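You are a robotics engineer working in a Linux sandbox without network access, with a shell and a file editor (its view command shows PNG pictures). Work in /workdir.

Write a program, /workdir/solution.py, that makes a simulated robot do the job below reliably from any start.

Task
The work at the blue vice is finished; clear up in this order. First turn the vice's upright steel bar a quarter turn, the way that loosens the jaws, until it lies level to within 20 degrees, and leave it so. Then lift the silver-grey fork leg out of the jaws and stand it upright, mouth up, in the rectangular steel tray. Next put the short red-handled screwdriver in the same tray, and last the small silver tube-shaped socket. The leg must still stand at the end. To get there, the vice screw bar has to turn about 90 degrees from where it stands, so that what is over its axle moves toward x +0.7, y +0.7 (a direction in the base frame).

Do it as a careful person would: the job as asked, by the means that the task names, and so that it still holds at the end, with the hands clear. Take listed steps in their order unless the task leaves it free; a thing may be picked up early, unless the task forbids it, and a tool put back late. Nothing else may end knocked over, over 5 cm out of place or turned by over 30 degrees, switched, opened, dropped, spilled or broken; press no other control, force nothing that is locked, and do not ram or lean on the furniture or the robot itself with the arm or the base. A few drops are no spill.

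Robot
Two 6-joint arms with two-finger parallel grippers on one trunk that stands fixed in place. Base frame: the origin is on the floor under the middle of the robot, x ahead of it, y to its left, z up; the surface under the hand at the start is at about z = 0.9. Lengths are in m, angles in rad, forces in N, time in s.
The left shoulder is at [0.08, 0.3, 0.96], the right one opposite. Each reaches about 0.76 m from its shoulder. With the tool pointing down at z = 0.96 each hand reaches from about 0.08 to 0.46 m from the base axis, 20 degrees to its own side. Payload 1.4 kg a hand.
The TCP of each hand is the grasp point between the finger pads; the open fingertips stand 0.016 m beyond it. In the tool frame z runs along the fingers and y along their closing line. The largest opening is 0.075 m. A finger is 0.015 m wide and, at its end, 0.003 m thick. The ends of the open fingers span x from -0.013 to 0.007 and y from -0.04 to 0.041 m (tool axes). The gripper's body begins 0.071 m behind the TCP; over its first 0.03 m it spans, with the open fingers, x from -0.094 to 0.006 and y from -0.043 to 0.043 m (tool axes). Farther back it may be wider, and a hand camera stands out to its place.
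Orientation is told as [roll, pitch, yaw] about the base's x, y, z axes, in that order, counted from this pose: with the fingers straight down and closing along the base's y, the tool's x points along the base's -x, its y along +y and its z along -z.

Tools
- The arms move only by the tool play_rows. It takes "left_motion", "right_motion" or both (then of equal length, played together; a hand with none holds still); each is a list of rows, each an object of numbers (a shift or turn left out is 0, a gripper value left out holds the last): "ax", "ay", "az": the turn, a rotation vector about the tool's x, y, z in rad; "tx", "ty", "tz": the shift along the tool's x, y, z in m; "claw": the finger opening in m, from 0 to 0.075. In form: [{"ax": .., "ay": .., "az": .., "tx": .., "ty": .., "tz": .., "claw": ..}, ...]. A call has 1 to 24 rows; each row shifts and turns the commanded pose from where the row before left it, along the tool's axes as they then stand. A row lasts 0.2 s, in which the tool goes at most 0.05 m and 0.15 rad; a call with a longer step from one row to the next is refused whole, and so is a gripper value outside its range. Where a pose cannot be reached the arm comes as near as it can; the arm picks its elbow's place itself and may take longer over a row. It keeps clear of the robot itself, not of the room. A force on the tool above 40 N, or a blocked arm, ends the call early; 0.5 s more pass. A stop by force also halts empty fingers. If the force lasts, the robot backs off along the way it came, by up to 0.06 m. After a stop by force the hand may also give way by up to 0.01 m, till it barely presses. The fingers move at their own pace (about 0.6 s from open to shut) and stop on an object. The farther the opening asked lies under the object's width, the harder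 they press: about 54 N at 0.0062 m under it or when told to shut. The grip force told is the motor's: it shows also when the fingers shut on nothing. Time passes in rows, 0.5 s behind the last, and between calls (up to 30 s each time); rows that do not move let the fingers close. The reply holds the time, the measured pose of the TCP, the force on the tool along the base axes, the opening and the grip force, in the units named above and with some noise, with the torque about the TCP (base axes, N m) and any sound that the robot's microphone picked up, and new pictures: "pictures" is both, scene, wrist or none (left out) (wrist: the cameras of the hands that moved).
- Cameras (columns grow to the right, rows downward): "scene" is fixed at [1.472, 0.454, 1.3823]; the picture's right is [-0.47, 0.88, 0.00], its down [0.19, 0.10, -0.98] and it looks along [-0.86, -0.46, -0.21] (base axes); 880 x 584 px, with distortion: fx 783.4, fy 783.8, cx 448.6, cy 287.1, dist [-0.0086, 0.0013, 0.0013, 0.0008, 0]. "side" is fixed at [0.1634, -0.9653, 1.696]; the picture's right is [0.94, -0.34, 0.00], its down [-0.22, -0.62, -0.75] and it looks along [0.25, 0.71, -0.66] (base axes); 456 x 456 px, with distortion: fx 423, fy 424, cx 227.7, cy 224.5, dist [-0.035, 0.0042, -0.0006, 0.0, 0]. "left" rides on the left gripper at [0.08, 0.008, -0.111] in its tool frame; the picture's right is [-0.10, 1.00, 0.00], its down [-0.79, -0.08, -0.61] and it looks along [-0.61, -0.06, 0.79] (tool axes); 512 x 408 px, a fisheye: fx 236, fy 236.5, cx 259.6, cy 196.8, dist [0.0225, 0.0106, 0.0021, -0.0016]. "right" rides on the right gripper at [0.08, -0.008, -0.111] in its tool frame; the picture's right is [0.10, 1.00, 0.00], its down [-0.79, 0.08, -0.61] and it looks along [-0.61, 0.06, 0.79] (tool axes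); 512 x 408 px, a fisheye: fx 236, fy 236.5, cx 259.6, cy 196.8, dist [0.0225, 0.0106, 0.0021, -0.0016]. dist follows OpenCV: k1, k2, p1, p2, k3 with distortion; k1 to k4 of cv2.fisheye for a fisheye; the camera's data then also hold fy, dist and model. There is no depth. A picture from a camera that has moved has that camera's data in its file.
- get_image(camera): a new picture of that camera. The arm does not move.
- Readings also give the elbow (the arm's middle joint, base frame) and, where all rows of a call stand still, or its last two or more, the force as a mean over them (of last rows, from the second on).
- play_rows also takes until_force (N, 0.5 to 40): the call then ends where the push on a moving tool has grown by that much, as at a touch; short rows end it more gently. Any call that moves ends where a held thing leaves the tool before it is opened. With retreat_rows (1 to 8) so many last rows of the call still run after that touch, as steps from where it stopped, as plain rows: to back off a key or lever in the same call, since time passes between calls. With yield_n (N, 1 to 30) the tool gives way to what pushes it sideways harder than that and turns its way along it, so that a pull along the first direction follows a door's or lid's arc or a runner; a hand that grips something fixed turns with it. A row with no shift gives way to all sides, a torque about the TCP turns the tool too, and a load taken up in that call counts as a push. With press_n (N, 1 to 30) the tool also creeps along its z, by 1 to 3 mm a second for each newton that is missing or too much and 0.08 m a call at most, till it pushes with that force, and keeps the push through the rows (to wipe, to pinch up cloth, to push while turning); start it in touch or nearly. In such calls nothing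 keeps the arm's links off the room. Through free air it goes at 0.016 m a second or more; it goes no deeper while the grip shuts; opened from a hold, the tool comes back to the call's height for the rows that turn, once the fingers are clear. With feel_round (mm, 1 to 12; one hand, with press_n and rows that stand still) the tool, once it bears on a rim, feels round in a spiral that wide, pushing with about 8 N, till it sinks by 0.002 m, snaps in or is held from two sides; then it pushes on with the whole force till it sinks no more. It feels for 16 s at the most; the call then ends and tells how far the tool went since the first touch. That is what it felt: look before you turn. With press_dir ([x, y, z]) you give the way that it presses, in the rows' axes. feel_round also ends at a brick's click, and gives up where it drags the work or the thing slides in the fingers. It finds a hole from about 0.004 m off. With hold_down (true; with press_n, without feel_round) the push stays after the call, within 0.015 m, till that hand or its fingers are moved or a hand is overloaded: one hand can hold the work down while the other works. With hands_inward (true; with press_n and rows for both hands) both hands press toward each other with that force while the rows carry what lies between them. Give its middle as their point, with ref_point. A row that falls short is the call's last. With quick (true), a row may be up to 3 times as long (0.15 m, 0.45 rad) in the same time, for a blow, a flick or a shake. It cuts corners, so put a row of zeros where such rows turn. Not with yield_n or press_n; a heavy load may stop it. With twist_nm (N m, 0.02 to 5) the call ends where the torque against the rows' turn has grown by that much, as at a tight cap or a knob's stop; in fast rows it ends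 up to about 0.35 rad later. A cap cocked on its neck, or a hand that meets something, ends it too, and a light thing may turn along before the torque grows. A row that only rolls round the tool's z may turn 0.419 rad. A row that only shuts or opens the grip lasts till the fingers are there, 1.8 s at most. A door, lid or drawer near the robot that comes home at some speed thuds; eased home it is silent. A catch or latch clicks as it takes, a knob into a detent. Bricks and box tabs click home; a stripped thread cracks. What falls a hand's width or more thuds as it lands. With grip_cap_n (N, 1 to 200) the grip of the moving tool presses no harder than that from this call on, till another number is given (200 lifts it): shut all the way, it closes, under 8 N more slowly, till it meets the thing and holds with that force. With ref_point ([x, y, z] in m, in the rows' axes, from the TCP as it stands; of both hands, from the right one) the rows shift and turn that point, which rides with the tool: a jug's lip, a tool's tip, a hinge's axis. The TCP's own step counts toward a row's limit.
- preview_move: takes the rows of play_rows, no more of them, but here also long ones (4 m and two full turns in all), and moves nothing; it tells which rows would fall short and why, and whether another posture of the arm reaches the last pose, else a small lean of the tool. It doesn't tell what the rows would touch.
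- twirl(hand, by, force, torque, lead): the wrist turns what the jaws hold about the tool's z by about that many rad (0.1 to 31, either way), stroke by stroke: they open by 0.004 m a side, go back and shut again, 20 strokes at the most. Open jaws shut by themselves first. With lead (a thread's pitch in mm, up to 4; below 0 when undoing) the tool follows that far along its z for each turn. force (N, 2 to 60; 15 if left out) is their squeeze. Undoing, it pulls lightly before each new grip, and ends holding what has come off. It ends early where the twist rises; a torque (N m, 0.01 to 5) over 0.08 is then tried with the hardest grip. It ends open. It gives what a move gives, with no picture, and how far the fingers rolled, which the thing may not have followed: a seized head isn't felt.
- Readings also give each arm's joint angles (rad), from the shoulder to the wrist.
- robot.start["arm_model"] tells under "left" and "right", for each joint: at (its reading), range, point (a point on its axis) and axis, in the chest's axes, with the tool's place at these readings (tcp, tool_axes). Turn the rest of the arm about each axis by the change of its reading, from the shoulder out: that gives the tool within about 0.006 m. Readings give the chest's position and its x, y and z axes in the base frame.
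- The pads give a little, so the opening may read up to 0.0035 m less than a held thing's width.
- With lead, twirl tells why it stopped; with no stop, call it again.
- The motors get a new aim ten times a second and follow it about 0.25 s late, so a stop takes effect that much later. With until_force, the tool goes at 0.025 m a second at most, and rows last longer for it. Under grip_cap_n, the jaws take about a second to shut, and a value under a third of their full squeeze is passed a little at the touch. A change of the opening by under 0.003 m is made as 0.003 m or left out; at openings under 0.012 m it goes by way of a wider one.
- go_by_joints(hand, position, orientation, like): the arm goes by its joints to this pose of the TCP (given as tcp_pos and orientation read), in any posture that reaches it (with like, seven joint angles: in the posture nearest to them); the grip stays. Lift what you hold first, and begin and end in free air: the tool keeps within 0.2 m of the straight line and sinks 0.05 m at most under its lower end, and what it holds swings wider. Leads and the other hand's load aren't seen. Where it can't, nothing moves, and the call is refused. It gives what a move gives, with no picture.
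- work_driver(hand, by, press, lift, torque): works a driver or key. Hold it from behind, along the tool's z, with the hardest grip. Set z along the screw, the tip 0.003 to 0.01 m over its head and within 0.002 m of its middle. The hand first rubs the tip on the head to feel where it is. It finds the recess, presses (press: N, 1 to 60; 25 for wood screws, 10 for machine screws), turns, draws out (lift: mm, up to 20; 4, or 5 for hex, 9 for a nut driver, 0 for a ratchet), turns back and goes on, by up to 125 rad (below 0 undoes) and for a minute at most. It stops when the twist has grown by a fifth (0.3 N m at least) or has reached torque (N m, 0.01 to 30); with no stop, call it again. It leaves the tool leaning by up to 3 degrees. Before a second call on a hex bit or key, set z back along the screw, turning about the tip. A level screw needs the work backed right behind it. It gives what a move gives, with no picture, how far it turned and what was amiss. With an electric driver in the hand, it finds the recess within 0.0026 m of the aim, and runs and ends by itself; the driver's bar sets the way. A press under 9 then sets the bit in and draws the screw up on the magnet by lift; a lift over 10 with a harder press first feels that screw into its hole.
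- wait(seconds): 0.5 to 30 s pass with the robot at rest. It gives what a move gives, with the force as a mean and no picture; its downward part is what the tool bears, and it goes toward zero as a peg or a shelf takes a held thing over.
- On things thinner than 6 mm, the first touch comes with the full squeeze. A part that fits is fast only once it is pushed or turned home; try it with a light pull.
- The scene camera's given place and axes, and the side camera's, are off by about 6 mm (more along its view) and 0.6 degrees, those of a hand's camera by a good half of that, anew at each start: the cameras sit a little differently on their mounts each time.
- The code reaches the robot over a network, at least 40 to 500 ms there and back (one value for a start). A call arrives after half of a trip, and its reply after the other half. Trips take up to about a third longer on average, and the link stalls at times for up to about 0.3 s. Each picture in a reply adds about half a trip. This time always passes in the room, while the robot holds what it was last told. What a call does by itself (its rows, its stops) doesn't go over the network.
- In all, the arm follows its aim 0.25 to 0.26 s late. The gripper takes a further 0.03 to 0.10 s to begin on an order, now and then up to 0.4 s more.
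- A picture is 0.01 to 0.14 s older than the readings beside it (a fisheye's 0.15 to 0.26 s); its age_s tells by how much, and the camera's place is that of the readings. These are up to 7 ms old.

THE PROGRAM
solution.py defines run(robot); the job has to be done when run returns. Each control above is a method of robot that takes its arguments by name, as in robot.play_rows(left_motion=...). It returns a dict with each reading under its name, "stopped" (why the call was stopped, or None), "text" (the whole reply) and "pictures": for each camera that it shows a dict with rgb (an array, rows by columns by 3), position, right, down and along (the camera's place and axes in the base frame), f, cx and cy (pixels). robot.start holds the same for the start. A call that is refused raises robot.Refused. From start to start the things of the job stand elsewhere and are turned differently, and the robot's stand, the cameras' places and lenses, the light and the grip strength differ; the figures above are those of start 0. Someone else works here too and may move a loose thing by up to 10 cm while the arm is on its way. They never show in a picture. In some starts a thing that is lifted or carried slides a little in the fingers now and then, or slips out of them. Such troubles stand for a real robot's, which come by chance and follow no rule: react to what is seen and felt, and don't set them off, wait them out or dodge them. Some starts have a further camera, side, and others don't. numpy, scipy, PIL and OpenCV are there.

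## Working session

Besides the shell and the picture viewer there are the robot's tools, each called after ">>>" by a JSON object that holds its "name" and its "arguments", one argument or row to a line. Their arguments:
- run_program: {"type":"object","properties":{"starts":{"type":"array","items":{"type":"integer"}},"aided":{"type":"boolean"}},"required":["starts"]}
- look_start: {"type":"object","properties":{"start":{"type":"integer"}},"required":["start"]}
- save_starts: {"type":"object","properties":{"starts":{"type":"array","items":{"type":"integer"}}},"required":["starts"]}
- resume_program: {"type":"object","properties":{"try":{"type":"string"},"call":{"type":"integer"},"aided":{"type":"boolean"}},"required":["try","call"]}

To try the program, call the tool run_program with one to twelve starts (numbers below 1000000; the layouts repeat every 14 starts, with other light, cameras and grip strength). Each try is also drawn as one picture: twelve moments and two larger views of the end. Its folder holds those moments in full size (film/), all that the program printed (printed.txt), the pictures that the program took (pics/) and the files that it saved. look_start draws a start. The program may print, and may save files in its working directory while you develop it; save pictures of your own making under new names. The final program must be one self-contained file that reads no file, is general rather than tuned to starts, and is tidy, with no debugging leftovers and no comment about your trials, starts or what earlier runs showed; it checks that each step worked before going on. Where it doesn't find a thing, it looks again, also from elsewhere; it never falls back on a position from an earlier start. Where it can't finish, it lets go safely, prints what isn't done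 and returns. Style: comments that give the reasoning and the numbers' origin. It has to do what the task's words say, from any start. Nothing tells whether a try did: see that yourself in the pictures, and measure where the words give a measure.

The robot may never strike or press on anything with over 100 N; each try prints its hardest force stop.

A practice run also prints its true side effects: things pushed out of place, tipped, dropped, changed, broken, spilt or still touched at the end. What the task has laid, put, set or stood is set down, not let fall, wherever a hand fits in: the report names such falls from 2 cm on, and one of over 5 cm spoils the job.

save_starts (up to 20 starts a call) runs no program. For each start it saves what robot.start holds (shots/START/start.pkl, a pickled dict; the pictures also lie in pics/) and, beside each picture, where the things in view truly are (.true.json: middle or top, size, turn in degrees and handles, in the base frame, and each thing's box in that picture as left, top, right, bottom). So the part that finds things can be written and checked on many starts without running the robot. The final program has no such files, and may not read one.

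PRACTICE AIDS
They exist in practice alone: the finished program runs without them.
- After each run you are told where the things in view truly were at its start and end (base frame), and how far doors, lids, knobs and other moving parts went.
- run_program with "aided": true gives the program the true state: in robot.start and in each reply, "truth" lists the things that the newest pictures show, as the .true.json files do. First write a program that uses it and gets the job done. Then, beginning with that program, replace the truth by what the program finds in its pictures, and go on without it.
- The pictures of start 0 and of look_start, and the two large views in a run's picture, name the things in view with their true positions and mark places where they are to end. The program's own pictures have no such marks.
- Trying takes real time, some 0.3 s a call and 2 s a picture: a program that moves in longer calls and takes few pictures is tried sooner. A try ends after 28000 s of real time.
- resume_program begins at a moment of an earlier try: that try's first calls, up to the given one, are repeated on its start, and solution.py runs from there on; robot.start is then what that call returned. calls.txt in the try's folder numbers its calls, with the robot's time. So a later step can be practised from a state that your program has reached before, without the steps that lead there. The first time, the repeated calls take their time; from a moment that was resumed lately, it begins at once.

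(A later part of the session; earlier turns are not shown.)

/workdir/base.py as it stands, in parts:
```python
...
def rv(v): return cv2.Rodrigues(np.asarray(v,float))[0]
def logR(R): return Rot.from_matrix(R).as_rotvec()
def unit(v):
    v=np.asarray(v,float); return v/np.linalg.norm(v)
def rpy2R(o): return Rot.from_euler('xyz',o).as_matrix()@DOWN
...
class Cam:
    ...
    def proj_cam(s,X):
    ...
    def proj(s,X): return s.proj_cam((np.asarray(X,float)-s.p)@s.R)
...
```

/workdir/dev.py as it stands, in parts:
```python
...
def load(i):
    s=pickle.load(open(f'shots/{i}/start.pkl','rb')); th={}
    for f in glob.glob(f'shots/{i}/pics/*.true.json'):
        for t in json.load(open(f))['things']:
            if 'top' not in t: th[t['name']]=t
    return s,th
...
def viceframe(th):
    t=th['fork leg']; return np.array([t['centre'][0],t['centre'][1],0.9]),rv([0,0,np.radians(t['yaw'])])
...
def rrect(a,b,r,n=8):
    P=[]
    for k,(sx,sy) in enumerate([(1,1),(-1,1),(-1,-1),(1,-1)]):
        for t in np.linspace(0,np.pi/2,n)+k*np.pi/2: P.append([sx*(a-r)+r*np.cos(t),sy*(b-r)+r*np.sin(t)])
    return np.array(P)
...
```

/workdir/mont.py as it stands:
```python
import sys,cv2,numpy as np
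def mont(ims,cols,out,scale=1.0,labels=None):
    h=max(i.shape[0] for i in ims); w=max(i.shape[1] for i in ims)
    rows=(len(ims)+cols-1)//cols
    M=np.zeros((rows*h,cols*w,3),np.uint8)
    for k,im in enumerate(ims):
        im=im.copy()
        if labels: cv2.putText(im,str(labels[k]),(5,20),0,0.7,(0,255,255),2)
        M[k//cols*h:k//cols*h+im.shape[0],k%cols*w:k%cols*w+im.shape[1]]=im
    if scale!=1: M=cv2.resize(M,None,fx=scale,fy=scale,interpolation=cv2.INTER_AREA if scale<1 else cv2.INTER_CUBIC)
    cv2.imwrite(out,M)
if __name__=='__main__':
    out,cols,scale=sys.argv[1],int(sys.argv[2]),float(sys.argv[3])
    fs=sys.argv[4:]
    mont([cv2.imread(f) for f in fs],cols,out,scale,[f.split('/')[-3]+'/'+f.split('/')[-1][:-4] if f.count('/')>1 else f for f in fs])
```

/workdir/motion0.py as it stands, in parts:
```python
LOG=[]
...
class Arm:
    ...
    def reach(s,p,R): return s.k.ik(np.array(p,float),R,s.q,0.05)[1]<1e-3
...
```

```bash
cd /workdir
python3 - <<'E'
from dev import *
ims=[]
for i in (1,3,0,9,12,6):
    st,L=pickle.load(open(f'runs/003_start{i}/log.pkl','rb'));s,th=load(i);o,R=viceframe(th)
    for k,l in enumerate(L):
        c=Cam(l['pic']);X=o+R@[-0.01,0,0.07];uv=c.proj(X);d=np.linalg.norm(c.p-X)
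        if d<0.33 and 90<uv[0]<430 and 50<uv[1]<170:
            print(i,k,((c.p-o)@R).round(2),uv.round())
            # upright pinhole view
            z=unit(X-c.p);x=unit(np.cross(z,[0,0,1]));y=np.cross(z,x)
            g=np.linspace(-0.16,0.16,450)/d
            D=z+g[None,:,None]*x+g[:,None,None]*y;u=c.proj(c.p+D).astype(np.float32)
            ims.append(cv2.remap(np.ascontiguousarray(c.rgb[...,::-1]),u[...,0],u[...,1],cv2.INTER_CUBIC))
mont(ims[:12],4,'tmp/a.png')
E
```

```text
1 1 [-0.22 -0.22  0.17] [347.  52.]
1 6 [-0.08 -0.28  0.16] [421. 158.]
1 15 [-0.18 -0.18  0.26] [395. 139.]
1 18 [-0.25  0.12  0.23] [327.  97.]
3 20 [-0.25  0.01  0.26] [316. 120.]
0 15 [-0.21 -0.08  0.2 ] [371.  54.]
0 19 [-0.29 -0.03  0.19] [349. 166.]
0 21 [-0.25  0.09  0.19] [428. 118.]
0 25 [-0.29  0.    0.2 ] [378.  53.]
12 1 [-0.19 -0.2   0.14] [424. 164.]
```

View /workdir/tmp/a.png

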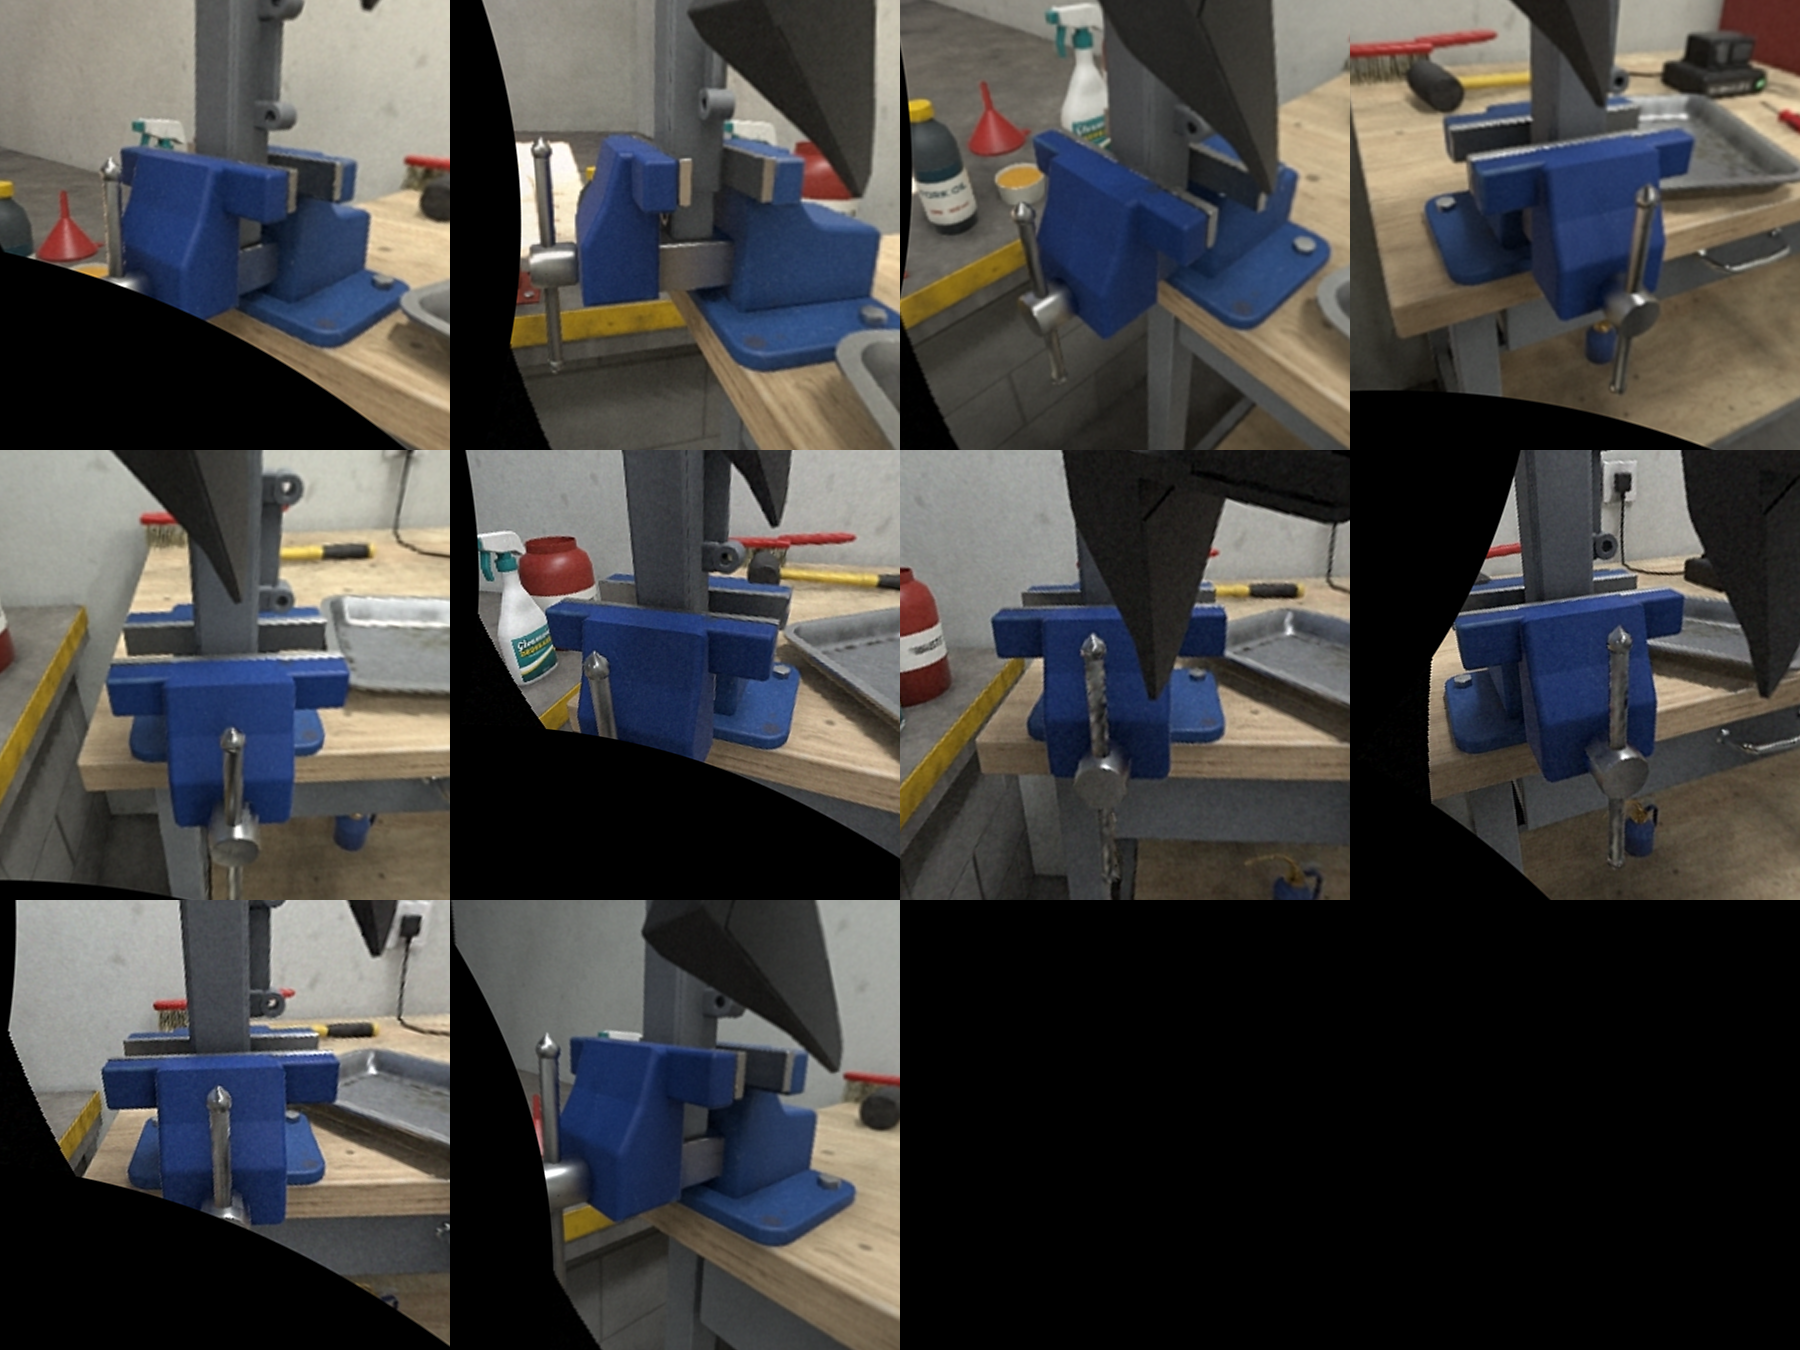

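```bash
cd /workdir; cat > model0.py <<'E'
from dev import *
from scipy.spatial import ConvexHull
def box(x0,x1,y,z0,z1,y0=None): return np.array([[a,b,c] for a in(x0,x1) for b in(-y if y0 is None else y0,y) for c in(z0,z1)],float)
def prism(prof,y): return np.array([[a,b,c] for a,c in prof for b in(-y,y)],float)
def slab(P,z0,z1): return np.r_[np.c_[P,np.full(len(P),z0)],np.c_[P,np.full(len(P),z1)]]
def lathe(prof,n=20):
    a=np.arange(n)*2*np.pi/n+0.05
    return np.array([[r*np.cos(t),r*np.sin(t),z] for z,r in prof for t in a])
P0=dict(bx0=8,bx1=142,by=70,br=18,bz=12,fx0=25,fx1=135,fy=40,fz=75,fx2=80,fx3=48,top=122,jx=43,jy=75,jz=96,pj=25,
  mx0=25,mx1=76,mz0=28,mz1=65,mx2=62,mz2=95,mx3=50,my=40,sy=18,sz=30,hr=12.5,hx=108,rr=4.5,kr=6.5,bl=83,barx=93,barz=46,
  lx=18.75,ly=22,lc=4,lz=242,tr=19.5,tz=325,tz2=349,mr=24.5,ltop=386,ugz=293,ugy=36,ugr=8,g1=153,g2=223,gy=36,gr=8,gw=27,
  tx=102.5,ty=140.5,trad=35,trz=30)
def vice_parts(p):
    g=type('g',(),p)
    base=rrect((g.bx1-g.bx0)/2,g.by,g.br,4)+[(g.bx1+g.bx0)/2,0]
    parts=[('blue',slab(base,0,g.bz)),('blue',box(g.fx0,g.fx1,g.fy,g.bz,g.fz)),
      ('blue',prism([(g.fx0,g.fz),(g.fx2,g.fz),(g.fx3,g.top),(g.fx0,g.top)],g.fy)),
      ('blue',box(g.pj,g.jx,g.jy,g.jz,g.top)),('blue',box(-g.jx,-g.pj,g.jy,g.jz,g.top)),
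      ('steel',box(18.75,g.pj,g.jy,g.jz,g.top)),('steel',box(-g.pj,-18.75,g.jy,g.jz,g.top)),
      ('blue',prism([(-g.mx0,g.mz0),(-g.mx1,g.mz0),(-g.mx1,g.mz1),(-g.mx2,g.mz2),(-g.mx3,g.top),(-g.mx0,g.top)],g.my)),
      ('steel',box(-g.mx0,g.fx0,g.sy,g.sz,62)),
      ('bar',lathe([(-g.hx,g.hr),(-g.mx1,g.hr)])[:,[2,0,1]]+[0,0,g.barz]),
      ('bar',lathe([(-g.bl+10,g.rr),(g.bl-10,g.rr)],12)+[-g.barx,0,g.barz])]
    for s in(1,-1): parts.append(('bar',lathe([(s*(g.bl-12),g.rr),(s*(g.bl-8),g.kr),(s*g.bl,1)],12)+[-g.barx,0,g.barz]))
    return parts
def leg_parts(p):
    g=type('g',(),p)
    sq=np.array([[sx*(g.lx-a),sy*(g.ly-b)] for sx in(1,-1) for sy in(1,-1) for a,b in((0,g.lc),(g.lc,0))])
    def lug(y,z,r): return lathe([(-7,r),(7,r)],12)[:,[2,0,1]]+[0,y,z]
    return [('leg',slab(sq,62,g.lz)),('leg',lathe([(g.lz,g.tr),(g.tz,g.tr)],24)),('leg',lathe([(g.tz,g.tr),(g.tz2,g.mr),(g.ltop,g.mr)],24)),
      ('leg',lug(g.ugy,g.ugz,g.ugr)),('leg',box(-4,4,g.ugy,g.ugz-6,g.ugz+6,0)),('leg',lug(-g.gy,g.g1,g.gr)),('leg',lug(-g.gy,g.g2,g.gr)),('leg',box(-4,4,0,g.g1,g.g2,-g.gw))]
def tray_parts(p):
    g=type('g',(),p); return [('tray',slab(rrect(g.tx,g.ty,g.trad,7),g.trz,33))]
class Model:
    def __init__(s,parts):
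        s.lab=[l for l,_ in parts]; s.V=np.concatenate([v for _,v in parts])/1000; s.eq=[];E=[];o=0
        for k,(_,v) in enumerate(parts):
            v=v/1000;h=ConvexHull(v); s.eq.append(np.unique(h.equations.round(6),axis=0))
            for f,nb in enumerate(h.neighbors):
                for j,g in enumerate(nb):
                    if g>f and h.equations[f,:3]@h.equations[g,:3]<0.9999:
                        a,b=np.delete(h.simplices[f],j); E.append(np.r_[k,a+o,b+o,h.equations[f],h.equations[g]])
            o+=len(v)
        E=np.array(E); s.ep,s.ea,s.eb=E[:,:3].astype(int).T; s.f1,s.f2=E[:,3:7],E[:,7:]
    def cast(s,c,D):
        T=np.full((len(s.eq),len(D)),np.inf)
        for k,e in enumerate(s.eq):
            den=D@e[:,:3].T; t=-(e[:,:3]@c+e[:,3])/np.where(np.abs(den)<1e-12,1e-12,den)
            t0=np.where(den<0,t,-np.inf).max(1); t1=np.where(den>=0,t,np.inf).min(1)
            T[k]=np.where((t0<t1)&(t0>0),t0,np.inf)
        return T
    def outline(s,c,ang):
        c1=np.r_[c,1]; e=np.flatnonzero((s.f1@c1)*(s.f2@c1)<0)
        A,B=s.V[s.ea[e]],s.V[s.eb[e]]; ua=(A-c)/np.linalg.norm(A-c,axis=1)[:,None];ub=(B-c)/np.linalg.norm(B-c,axis=1)[:,None]
        ln=np.linalg.norm(ua-ub,axis=1)/ang; cum=np.r_[0,np.cumsum(ln)]; t=np.arange(0.5,cum[-1]); i=np.searchsorted(cum,t)-1; fr=(t-cum[i])/ln[i]; e=e[i]
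        X=A[i]+(B-A)[i]*fr[:,None]; N=np.cross((B-A)[i],X-c); N/=np.linalg.norm(N,axis=1)[:,None]
        N*=np.sign((N*(s.f1[e,:3]+s.f2[e,:3])).sum(1))[:,None]
        d=np.linalg.norm(X-c,axis=1)[:,None]; own=s.ep[e]; lab=np.array(s.lab+['none']); ok=np.ones(len(X),bool)
        for sg in(-1,1):
            T=s.cast(c,X+sg*N*d*ang*0.25-c); first=np.where(np.isfinite(T.min(0)),T.argmin(0),-1)
            if sg<0: ok&=first==own
            else: out=lab[first]; ok&=(out!=lab[own])&(T.min(0)>1-0.004/d[:,0])
        return dict(X=X[ok],N=N[ok],ins=lab[own][ok],out=out[ok],a=s.ea[e][ok],b=s.eb[e][ok],fr=fr[ok])
def samp(im,uv):
    uv=np.asarray(uv,np.float32); sh=uv.shape[:-1]; u=uv.reshape(-1,2); n=len(u); pad=(-n)%256
    u=np.r_[u,np.zeros((pad,2),np.float32)].reshape(-1,256,2)
    r=cv2.remap(im,u[...,0],u[...,1],cv2.INTER_LINEAR,borderMode=cv2.BORDER_REPLICATE)
    return r.reshape((-1,)+im.shape[2:])[:n].reshape(sh+im.shape[2:])
E
python3 - <<'E'
from model0 import *
# gripper mask from variance over the pictures
for side in('left','right'):
    A=[]
    for i in (1,3,0,9,12,6):
        st,L=pickle.load(open(f'runs/003_start{i}/log.pkl','rb'))
        A.append(np.percentile(np.array([l['pic']['rgb'].mean(2) for l in L if l['cam']==side]),70,axis=0))
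    globals()[side]=A
def g(a): 
    im=cv2.cvtColor(a.astype(np.uint8),cv2.COLOR_GRAY2BGR)
    for x in range(0,512,50): cv2.line(im,(x,0),(x,408),(0,160,0),1)
    for x in range(0,408,50): cv2.line(im,(0,x),(512,x),(0,160,0),1)
    return im
mont([g(left[0]),g(np.min(left,0)),g(right[0]),g(np.min(right,0))],2,'tmp/a.png',1.5)
st,L=pickle.load(open(f'runs/003_start1/log.pkl','rb'))
for side in('left','right'):
    l=[l for l in L if l['cam']==side][0];c=Cam(l['pic']);r=l['read'];p=np.array(r[side+'_tcp_pos']);R=rpy2R(r[side+'_orientation'])
    print(side,(c.p-p)@R,R.T@c.R, c.proj(p+np.array([[0,0,0],[0,.0375,.016],[0,-.0375,.016],[.007,.0375,.016]])@R.T))
E
```

```text
left [ 0.0805  0.0064 -0.1097] [[-0.0971 -0.7863 -0.6102]
 [ 0.9953 -0.0771 -0.0591]
 [-0.0006 -0.613   0.79  ]] [[262.0135 190.7119]
 [320.3978 171.2916]
 [204.4767 180.7765]
 [320.8975 161.7313]]
right [ 0.0798 -0.0079 -0.1116] [[ 0.0976 -0.7872 -0.6089]
 [ 0.9952  0.0772  0.0597]
 [ 0.     -0.6118  0.791 ]] [[259.7949 188.4807]
 [316.4751 178.9469]
 [201.5475 169.4082]
 [318.9465 169.9073]]
```

View /workdir/tmp/a.png

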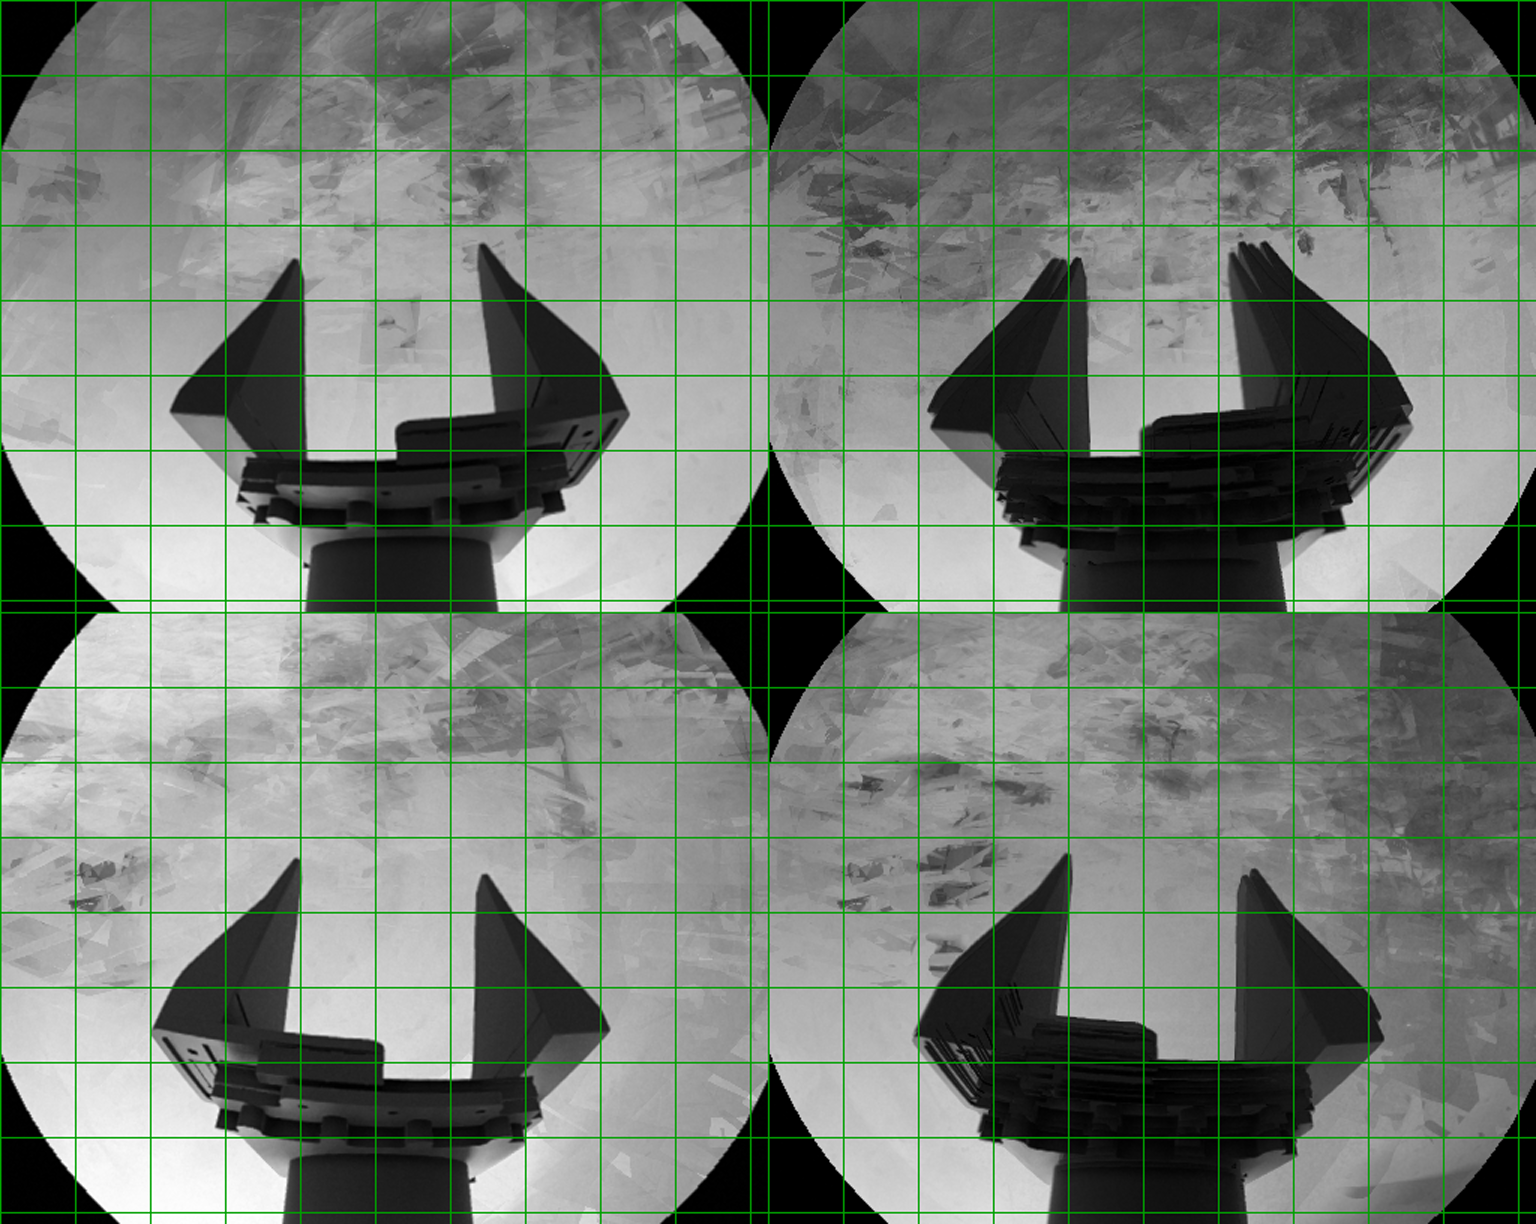

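```bash
cd /workdir; cat > fit0.py <<'E'
from model0 import *
import copy
def prep(cam):
    f=cam.rgb.astype(np.float32); h,w=f.shape[:2]
    g=cv2.GaussianBlur(f,(0,0),0.8); l=np.log(g+12)
    cam.f32=cv2.GaussianBlur(f,(0,0),0.5)
    u=l[...,2]-l[...,0]
    cam.maps={'blue':np.clip((u-0.3)/0.35,0,1),'tray':np.clip((u+0.35)/0.35,0,1.2)}
    m=np.zeros((h,w),np.uint8); m[3:-3,3:-3]=1
    if cam.fish:
        yy,xx=np.mgrid[:h,:w]; m[np.hypot(xx-cam.c[0],yy-cam.c[1])>268]=0
        for P in([(185,160),(210,160),(212,290),(100,290),(100,262)],[(305,155),(335,155),(430,270),(400,300),(308,290)],[(100,272),(430,272),(350,408),(170,408)]):
            cv2.fillPoly(m,[np.array(P,np.int32)],0)
    cam.valid=m.astype(np.float32)
def moved(cam,d):
    c=copy.copy(cam); c.p=cam.p+d[:3]; c.R=rv(d[3:])@cam.R; return c
def outlines(cam,objs,px=4):
    S=[]
    for name,M,o,R in objs:
        s=M.outline((cam.p-o)@R,px/cam.f[0]); s['Xw']=s['X']@R.T+o; s['Nw']=s['N']@R.T; s['obj']=np.full(len(s['X']),name)
        ok=np.ones(len(s['X']),bool)
        for n2,M2,o2,R2 in objs:
            if n2!=name: ok&=M2.cast((cam.p-o2)@R2,(s['Xw']-cam.p)@R2).min(0)>1
        ok&=((s['Xw']-cam.p)@cam.R)[:,2]>0.02
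        S.append({k:v[ok] for k,v in s.items()})
    return {k:np.concatenate([s[k] for s in S]) for k in S[0]}
def imnorm(cam,S):
    uv=cam.proj(S['Xw']); 
    ray=S['Xw']-cam.p; T=np.cross(ray,S['Nw']); t=cam.proj(S['Xw']+1e-4*T/np.linalg.norm(T,axis=1)[:,None])-uv
    n=np.c_[t[:,1],-t[:,0]]; n/=np.linalg.norm(n,axis=1)[:,None]
    n*=np.sign(((cam.proj(S['Xw']+1e-4*S['Nw'])-uv)*n).sum(1))[:,None]
    return uv,n
def coarse(cam,objs,sig,rng):
    S=outlines(cam,objs,7); uv,n=imnorm(cam,S)
    kind=np.where((S['ins']=='blue'),1,np.where(S['out']=='blue',-1,np.where(S['ins']=='tray',2,0)))
    k=(kind!=0)&(samp(cam.valid,uv)>0.5); X=S['Xw'][k];n=n[k];kind=kind[k]
    if len(X)<15: return None
    best=np.zeros(6);sg=np.array(sig,float);elite=best[None]
    for s,N in((6,1500),(4,600),(2.5,500),(1.5,400),(1.2,300)):
        D=elite[rng.integers(len(elite),size=N)]+rng.normal(size=(N,6))*sg; D[:len(elite)]=elite
        Rs=Rot.from_rotvec(D[:,3:]).as_matrix()@cam.R
        U=cam.proj_cam((X[None]-cam.p-D[:,None,:3])@Rs)
        sc=0
        for name,kk in(('blue',np.abs(kind)==1),('tray',kind==2)):
            if kk.any():
                m=cv2.GaussianBlur(cam.maps[name],(0,0),s*0.6);u=U[:,kk]
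                sc=sc+((samp(m,u-s*n[kk])-samp(m,u+s*n[kk]))*np.sign(kind[kk])*samp(cam.valid,u)).sum(1)
        sc=sc-0.3*((D/sig)**2).sum(1)
        o=np.argsort(-sc)[:12]; elite=D[o]; sg=sg*0.45
    return moved(cam,elite[0])
def measure(cam,S,rad):
    uv,n=imnorm(cam,S); t=np.c_[-n[:,1],n[:,0]]; off=np.arange(-rad-2,rad+2.01,0.5)
    P=uv[:,None]+off[None,:,None]*n[:,None]
    prof=sum(samp(cam.f32,P+k*t[:,None]) for k in(-1.2,0,1.2))/3
    l=np.log(prof+12); u=l[...,2]-l[...,0]
    G=np.linalg.norm(prof[:,4:]-prof[:,:-4],axis=2)/(prof[:,4:]+prof[:,:-4]+60).mean(2)*2
    G=G[:,2:-2]; du=(u[:,:-8]-u[:,8:]); o=off[4:-4]
    sign=np.where((S['ins']=='blue')|(S['ins']=='tray'),1,np.where(S['out']=='blue',-1,0))[:,None]
    need=np.where(S['ins']=='tray',0.12,0.35)[:,None]
    pk=np.zeros_like(G,bool);pk[:,1:-1]=(G[:,1:-1]>=G[:,:-2])&(G[:,1:-1]>G[:,2:])
    sc=np.where(pk,np.minimum(G/0.25,1)*np.where(sign==0,0.7,np.clip(du*sign/need,0,1.3)),0)
    j=(sc*np.exp(-0.5*(o/(0.7*rad))**2)).argmax(1).clip(1,len(o)-2); i=np.arange(len(j))
    a,b,c=G[i,j-1],G[i,j],G[i,j+1]; d=o[j]+0.25*(a-c)/np.minimum(a-2*b+c,-1e-6)
    w=np.minimum(sc[i,j],1)*(sc[i,j]>0.3)*(samp(cam.valid,uv)>0.99)
    return uv+np.clip(d,-rad,rad)[:,None]*n,n,w
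def refine(cam,cam0,objs,sig,rads=(5,4,3,2.5,2)):
    for rad in rads:
        S=outlines(cam,objs,3); m,n,w=measure(cam,S,rad)
        for it in range(4):
            res=lambda c:((c.proj(S['Xw'])-m)*n).sum(1)
            r=res(cam);Jm=np.array([(res(moved(cam,e*1e-5))-r)/1e-5 for e in np.eye(6)]).T
            W=w/(1+(r/(rad*0.3))**2)/1.5**2; d0=np.r_[cam.p-cam0.p,logR(cam.R@cam0.R.T)]
            H=Jm.T@(W[:,None]*Jm)+np.diag(1/np.square(sig)); cam=moved(cam,-np.linalg.solve(H,Jm.T@(W*r)+d0/np.square(sig)))
    vis=samp(cam.valid,m)>0.99
    return cam,S,m,n,w,res(cam),np.linalg.inv(H),vis
def objects(p,th):
    o,R=viceframe(th);t=th['small steel tray']
    return [('vice',MV,o,R),('tray',MT,np.r_[t['centre'][:2],0.9],rv([0,0,np.radians(t['yaw'])]))]
def setmodel(p):
    global MV,MT
    MV=Model(vice_parts(p)+leg_parts(p));MT=Model(tray_parts(p))
def draw(cam,S,m,w,s=2):
    im=cv2.resize(cam.rgb[...,::-1],None,fx=s,fy=s,interpolation=cv2.INTER_CUBIC);uv=cam.proj(S['Xw'])
    for a,b,ww in zip(uv,m,w):
        cv2.circle(im,tuple((((a+.5)*s-.5)*16).astype(int)),16,(0,255,0) if ww>0 and np.linalg.norm(a-b)<1 else (0,0,255),-1,cv2.LINE_AA,4)
    return im
def dataset():
    D=[]
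    for i in range(20):
        s,th=load(i)
        for c in('scene','side'): D.append(dict(start=i,cam=c,pic=s['pictures'][c],th=th))
    for i in (1,3,0,9,12,6):
        st,L=pickle.load(open(f'runs/003_start{i}/log.pkl','rb'));s,th=load(i)
        for l in L: D.append(dict(l,start=i,th=th,st=st))
    return D
E
python3 - <<'E'
import fit0
from fit0 import *
setmodel(P0);rng=np.random.default_rng(0);D=dataset();ims=[]
for d in [D[4],D[6],D[12],D[40+1],D[40+18],D[40+28+20]]:
    c0=Cam(d['pic']);prep(c0);objs=objects(P0,d['th']);sig=np.array([.008]*3+[.05]*3) if c0.fish else np.array([.007]*3+[.01]*3)
    t=time.time();c=coarse(c0,objs,sig,rng);c,S,m,n,w,r,C,vis=refine(c,c0,objs,sig);print(time.time()-t,(c.p-c0.p)*1000,np.degrees(logR(c.R@c0.R.T)),np.sqrt(np.diag(C)))
    s=2.2 if not c0.fish else 3;im=draw(c,S,m,w,s);o,R=viceframe(d['th']);x,y=(c.proj(o+[0,0,.1])*s).astype(int);x=np.clip(x,300,im.shape[1]-300);y=np.clip(y,320,im.shape[0]-320)
    ims.append(im[y-320:y+320,x-300:x+300])
mont(ims,3,'tmp/a.png')
E
```

```text
0.1257648468017578 [ -2.9717 -10.3157   5.7294] [-0.3005 -0.1824 -0.1037] [0.0015 0.0012 0.0016 0.0011 0.0019 0.0018]
0.14280200004577637 [ 6.5531  2.3858 -8.5257] [-0.1184  0.0111 -0.013 ] [0.0008 0.0008 0.0012 0.0013 0.0009 0.0012]
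0.09208416938781738 [-4.9539  6.8387  2.9507] [-0.2869 -0.0302  0.0724] [0.0027 0.0015 0.0026 0.0024 0.0018 0.0024]
0.1042325496673584 [-0.4628 -9.4345 -5.5895] [ 0.1232 -2.2359  0.7269] [0.0007 0.0014 0.001  0.0023 0.0025 0.0036]
0.0990762710571289 [-3.1925  0.9371 -1.2029] [-1.5963  3.6136  1.5933] [0.0012 0.0011 0.0011 0.0026 0.0041 0.004 ]
0.10192680358886719 [-14.3119  -4.9815   6.8797] [ 0.5601 -5.194   1.1071] [0.0011 0.0012 0.0011 0.003  0.0038 0.0038]
```

View /workdir/tmp/a.png

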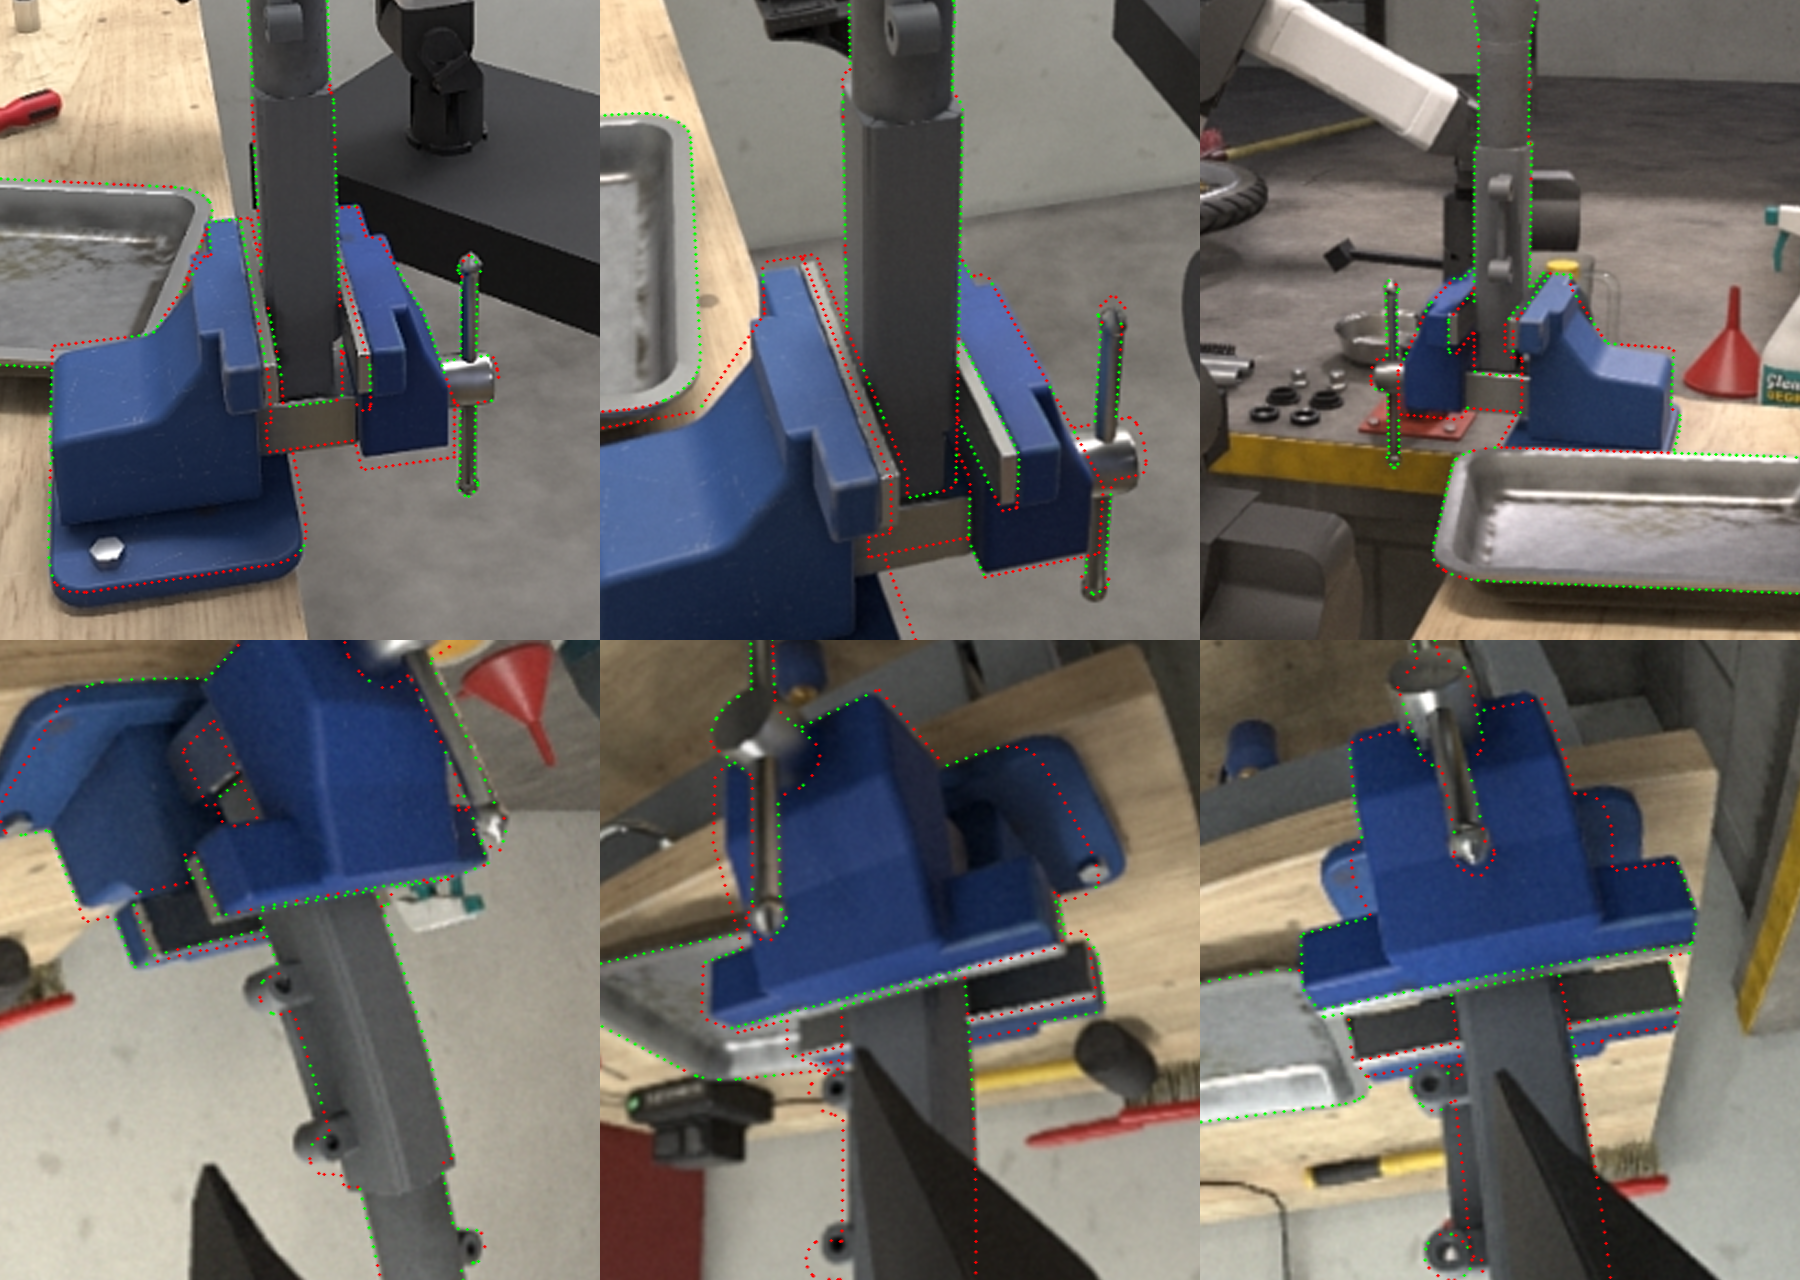

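```bash
cd /workdir; cat > optmodel.py <<'E'
import fit0
from fit0 import *
p=dict(P0,by=82,fy=37,my=37,jy=72,fz=72,sy=24);fixed={'tx','ty','barx','barz','mr','ltop'}
keys=[k for k in p if k not in fixed]
rng=np.random.default_rng(0);D=dataset()
def verts(p): return np.concatenate([v for _,v in vice_parts(p)+leg_parts(p)])/1000,np.concatenate([v for _,v in tray_parts(p)])/1000
for d in D: d['c0']=Cam(d['pic']);d['c']=None;d['sig']=np.array([.01]*3+[.05]*3) if d['c0'].fish else np.array([.007]*3+[.01]*3)
for it in range(10):
    setmodel(p);V0=verts(p);dV=[[ (a-b) for a,b in zip(verts(dict(p,**{k:p[k]+0.01})),V0)] for k in keys]
    H=np.eye(len(keys))/6**2;g=np.zeros(len(keys));tot=[]
    for d in D:
        c0=copy.copy(d['c0']);prep(c0);objs=objects(p,d['th']);sig=d['sig']
        if it in(0,5): c=coarse(c0,objs,sig,rng)
        elif d['c'] is not None: c=moved(c0,d['c'])
        else: c=None
        if c is None: d['c']=None; continue
        rad=5 if it<2 else 3.5 if it<5 else 2.5
        c,S,m,n,w,r,C,vis=refine(c,c0,objs,sig,(5,4,rad) if it in(0,5) else (rad,rad))
        d['c']=np.r_[c.p-c0.p,logR(c.R@c0.R.T)];d['C']=C;d['q']=((w>0)&(np.abs(r)<1)).sum()/max(vis.sum(),1);d['n']=vis.sum()
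        d['nv']=(vis&(S['obj']=='vice')).sum();d['nt']=(vis&(S['obj']=='tray')).sum()
        if d['q']<0.35 or d['n']<40: continue
        res=lambda c,X:((c.proj(X)-m)*n).sum(1)
        Jp=np.array([(res(moved(c,e*1e-5),S['Xw'])-r)/1e-5 for e in np.eye(6)]).T;Jk=[]
        for dv in dV:
            dX=np.zeros_like(S['Xw'])
            for oi,(name,M,o,R) in enumerate(objs):
                k=S['obj']==name;f=S['fr'][k,None];dX[k]=(dv[oi][S['a'][k]]*(1-f)+dv[oi][S['b'][k]]*f)@R.T
            Jk.append((res(c,S['Xw']+dX)-r)/0.01)
        Jk=np.array(Jk).T;W=w/(1+(r/(rad*0.4))**2)/1.5**2
        Hp=Jp.T@(W[:,None]*Jp)+np.diag(1/sig**2);B=Jk.T@(W[:,None]*Jp);gp=Jp.T@(W*r)+d['c']/sig**2
        H+=Jk.T@(W[:,None]*Jk)-B@np.linalg.solve(Hp,B.T);g+=Jk.T@(W*r)-B@np.linalg.solve(Hp,gp);tot.append(d['q'])
    st=-np.linalg.solve(H,g)*1.4
    for k,s in zip(keys,st): p[k]=float(p[k]+np.clip(s,-3,3))
    p['trz']=min(p['trz'],32.5);p['lc']=max(p['lc'],.5)
    print(it,len(tot),np.mean(tot).round(3),np.abs(st).max().round(2),flush=True)
print({k:round(v,1) for k,v in p.items()})
pickle.dump((p,[{k:v for k,v in d.items() if k in('c','C','q','n','nv','nt')} for d in D]),open('tmp/opt.pkl','wb'))
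E
time python3 optmodel.py
```

```text
0 197 0.711 6.24
1 196 0.791 2.56
2 196 0.812 1.15
3 196 0.816 1.25
4 196 0.817 0.82
5 196 0.817 0.36
6 196 0.821 0.3
7 196 0.823 0.42
8 196 0.825 0.36
9 196 0.824 0.32
{'bx0': 13.3, 'bx1': 140.2, 'by': 83.8, 'br': 18.6, 'bz': 13.0, 'fx0': 30.2, 'fx1': 134.2, 'fy': 38.5, 'fz': 68.9, 'fx2': 74.4, 'fx3': 54.6, 'top': 124.3, 'jx': 44.1, 'jy': 70.6, 'jz': 99.0, 'pj': 26.6, 'mx0': 27.0, 'mx1': 73.9, 'mz0': 30.5, 'mz1': 65.2, 'mx2': 62.0, 'mz2': 95.0, 'mx3': 51.2, 'my': 35.4, 'sy': 21.2, 'sz': 28.0, 'hr': 14.1, 'hx': 104.1, 'rr': 4.7, 'kr': 6.2, 'bl': 82.8, 'barx': 93, 'barz': 46, 'lx': 19.4, 'ly': 19.4, 'lc': 4.2, 'lz': 243.1, 'tr': 19.0, 'tz': 326.3, 'tz2': 353.1, 'mr': 24.5, 'ltop': 386, 'ugz': 289.4, 'ugy': 31.2, 'ugr': 7.7, 'g1': 154.5, 'g2': 218.7, 'gy': 38.0, 'gr': 5.8, 'gw': 33.6, 'tx': 102.5, 'ty': 140.5, 'trad': 35.2, 'trz': 30.9}
real	1m12.931s
user	2m23.690s
sys	0m0.212s
```

```bash
cd /workdir; cat > errfit.py <<'E'
from fit0 import *
D=dataset();p,O=pickle.load(open('tmp/opt.pkl','rb'))
for d,o in zip(D,O): d.update(o)
f=[d['c'] for d in D[:40] if d['c'] is not None and d['q']>0.6]
print('fixed cams mean',np.mean(f,0),'sd',np.std(f,0),len(f))
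for i in (1,3,0,9,12,6):
  for side in('left','right'):
    A=[]
    for d in D[40:]:
        if d['start']==i and d['cam']==side and d['c'] is not None and d['q']>0.7 and np.sqrt(np.diag(d['C']))[3:].max()<0.012:
            c=Cam(d['pic']);r=d['read'];pt=np.array(r[side+'_tcp_pos']);R=rpy2R(r[side+'_orientation'])
            dR=rv(d['c'][3:]);tcp=c.p+d['c'][:3]+dR@(pt-c.p)
            A.append(np.r_[(tcp-pt)*1000,np.degrees(d['c'][3:]@R),np.array(r[side+'_joint angles'])[J],d['nv'],d['nt']])
    A=np.array(A);print(i,side,len(A),'mean',A[:,:6].mean(0).round(1),'sd',A[:,:6].std(0).round(1))
    if i==3: print(A.round(1))
E
python3 errfit.py
```

```text
fixed cams mean [ 0.0002  0.003   0.0005 -0.0024 -0.0015  0.0002] sd [0.0023 0.005  0.0038 0.0059 0.0052 0.0044] 37
1 left 12 mean [ 3.3  5.  -6.  -0.5  1.9 -1.6] sd [1.4 3.1 2.3 1.1 0.9 1.3]
1 right 10 mean [ 0.4  3.   1.   0.7 -1.1 -0.1] sd [1.3 1.7 2.5 0.9 0.7 0.3]
3 left 10 mean [-1.7 -3.  14.9 -1.4 -4.1  1. ] sd [3.2 3.4 6.7 1.3 1.8 1.2]
[[ -1.9  -5.6  18.7  -3.   -4.   -0.    0.7  -0.2   1.9   0.5   1.8  -0.1 310.  110. ]
 [ -1.1   2.2  17.5  -0.2  -4.9   1.    0.3  -0.7   1.9   0.9   1.5   0.4 347.   77. ]
 [  0.8  -6.1  13.3  -3.4  -4.    1.4   0.7   0.4   1.2   0.8   1.6  -0.3  23.  145. ]
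 [ -6.4  -5.2  17.1  -1.5  -4.4   0.2   0.9   0.    1.5   0.5   1.9   0.1  15.   82. ]
 [  3.3  -2.4   9.9  -2.2  -5.    0.8   0.3   0.1   1.2   1.3   1.5   0.  337.   79. ]
 [  0.1   4.   -2.9  -2.4   1.1   4.   -0.5  -0.2   2.    1.4   0.4  -1.2 229.   52. ]
 [ -0.7  -5.3  16.4  -0.4  -4.8   0.9   0.6  -0.4   2.2   0.4   1.6   0.4 278.   99. ]
 [ -3.5  -5.6  22.3   0.7  -5.9   0.8   0.7   0.8   0.6   0.7   1.7   0.5   0.  102. ]
 [  0.3  -4.3  18.6  -2.1  -4.4   1.4   0.6  -0.3   2.2   0.1   1.5   0.1 294.  108. ]
 [ -8.   -1.3  18.2   0.1  -4.8  -0.7   0.8  -0.1   1.7   0.4   2.1   0.5 287.   85. ]]
3 right 10 mean [  2.1   0.5 -20.6  -1.1   4.4   1.5] sd [3.3 6.4 8.3 1.6 1.  0.9]
[[ -3.9   0.8 -14.8  -0.7   4.4   2.2   0.2  -0.1   1.8   0.7   1.2  -0.4  95.  103. ]
 [ -2.3   9.3 -16.8  -1.4   4.1   1.   -0.2  -0.2   1.9   0.4   1.5  -0.5 102.   74. ]
 [  5.3  -2.  -21.6  -2.    3.9   2.3   0.3  -0.    1.6   0.5   1.1  -0.5 234.  113. ]
 [  0.7 -13.7 -15.3   2.7   4.   -0.1   0.6   0.4   1.2   1.1   1.7   0.5 275.   62. ]
 [  2.5   1.9 -19.5   0.5   4.8   0.4   0.3  -0.3   1.8   0.7   1.5   0.  266.  108. ]
 [  3.4   3.3 -18.8  -2.9   4.1   1.1   0.1   0.4   1.1   0.8   1.3  -0.6 213.  121. ]
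 [  5.7  -0.7 -21.   -0.9   4.8   1.    0.2   0.3   1.2   0.7   1.4  -0.2 211.  148. ]
 [  7.    5.  -18.7  -1.8   3.9   2.3  -0.    0.3   1.    0.8   1.1  -0.4 205.   94. ]
 [  1.8  -6.  -44.3  -2.2   7.2   1.9   0.4   0.8   0.6   0.8   1.3  -0.3 312.  159. ]
 [  0.6   7.4 -14.7  -2.5   3.2   2.7  -0.3  -0.1   1.7   0.5   1.1  -0.8 181.   90. ]]
0 left 13 mean [-4.2 -4.1 -3.7 -1.4  0.4  1.3] sd [2.1 2.1 1.7 1.  0.9 0.2]
0 right 10 mean [-0.3 -1.1 -2.7  0.3  0.1 -1.8] sd [2.6 3.1 1.6 0.4 0.5 0.7]
9 left 10 mean [ 0.3  9.4 -5.3 -1.3  0.3  0.9] sd [3.3 2.1 2.  0.8 0.8 0.6]
9 right 12 mean [-9.5  4.6  6.   0.6 -1.9 -1.2] sd [3.4 4.  2.9 1.3 0.7 0.8]
12 left 13 mean [-2.3 -3.2  7.8  0.5 -1.7  1.7] sd [3.  2.1 4.5 0.8 1.1 0.7]
12 right 11 mean [ 4.1  0.8 -0.8  1.9 -1.3 -0.4] sd [2.6 2.3 2.1 0.4 0.8 0.4]
6 left 11 mean [ 5.9  1.1 -6.9 -0.3  1.   0.8] sd [3.2 3.  1.2 0.4 0.3 0.5]
6 right 8 mean [-1.3 -0.7 -4.9  0.1  1.7  2. ] sd [3.5 4.7 3.3 1.  0.6 1. ]
```

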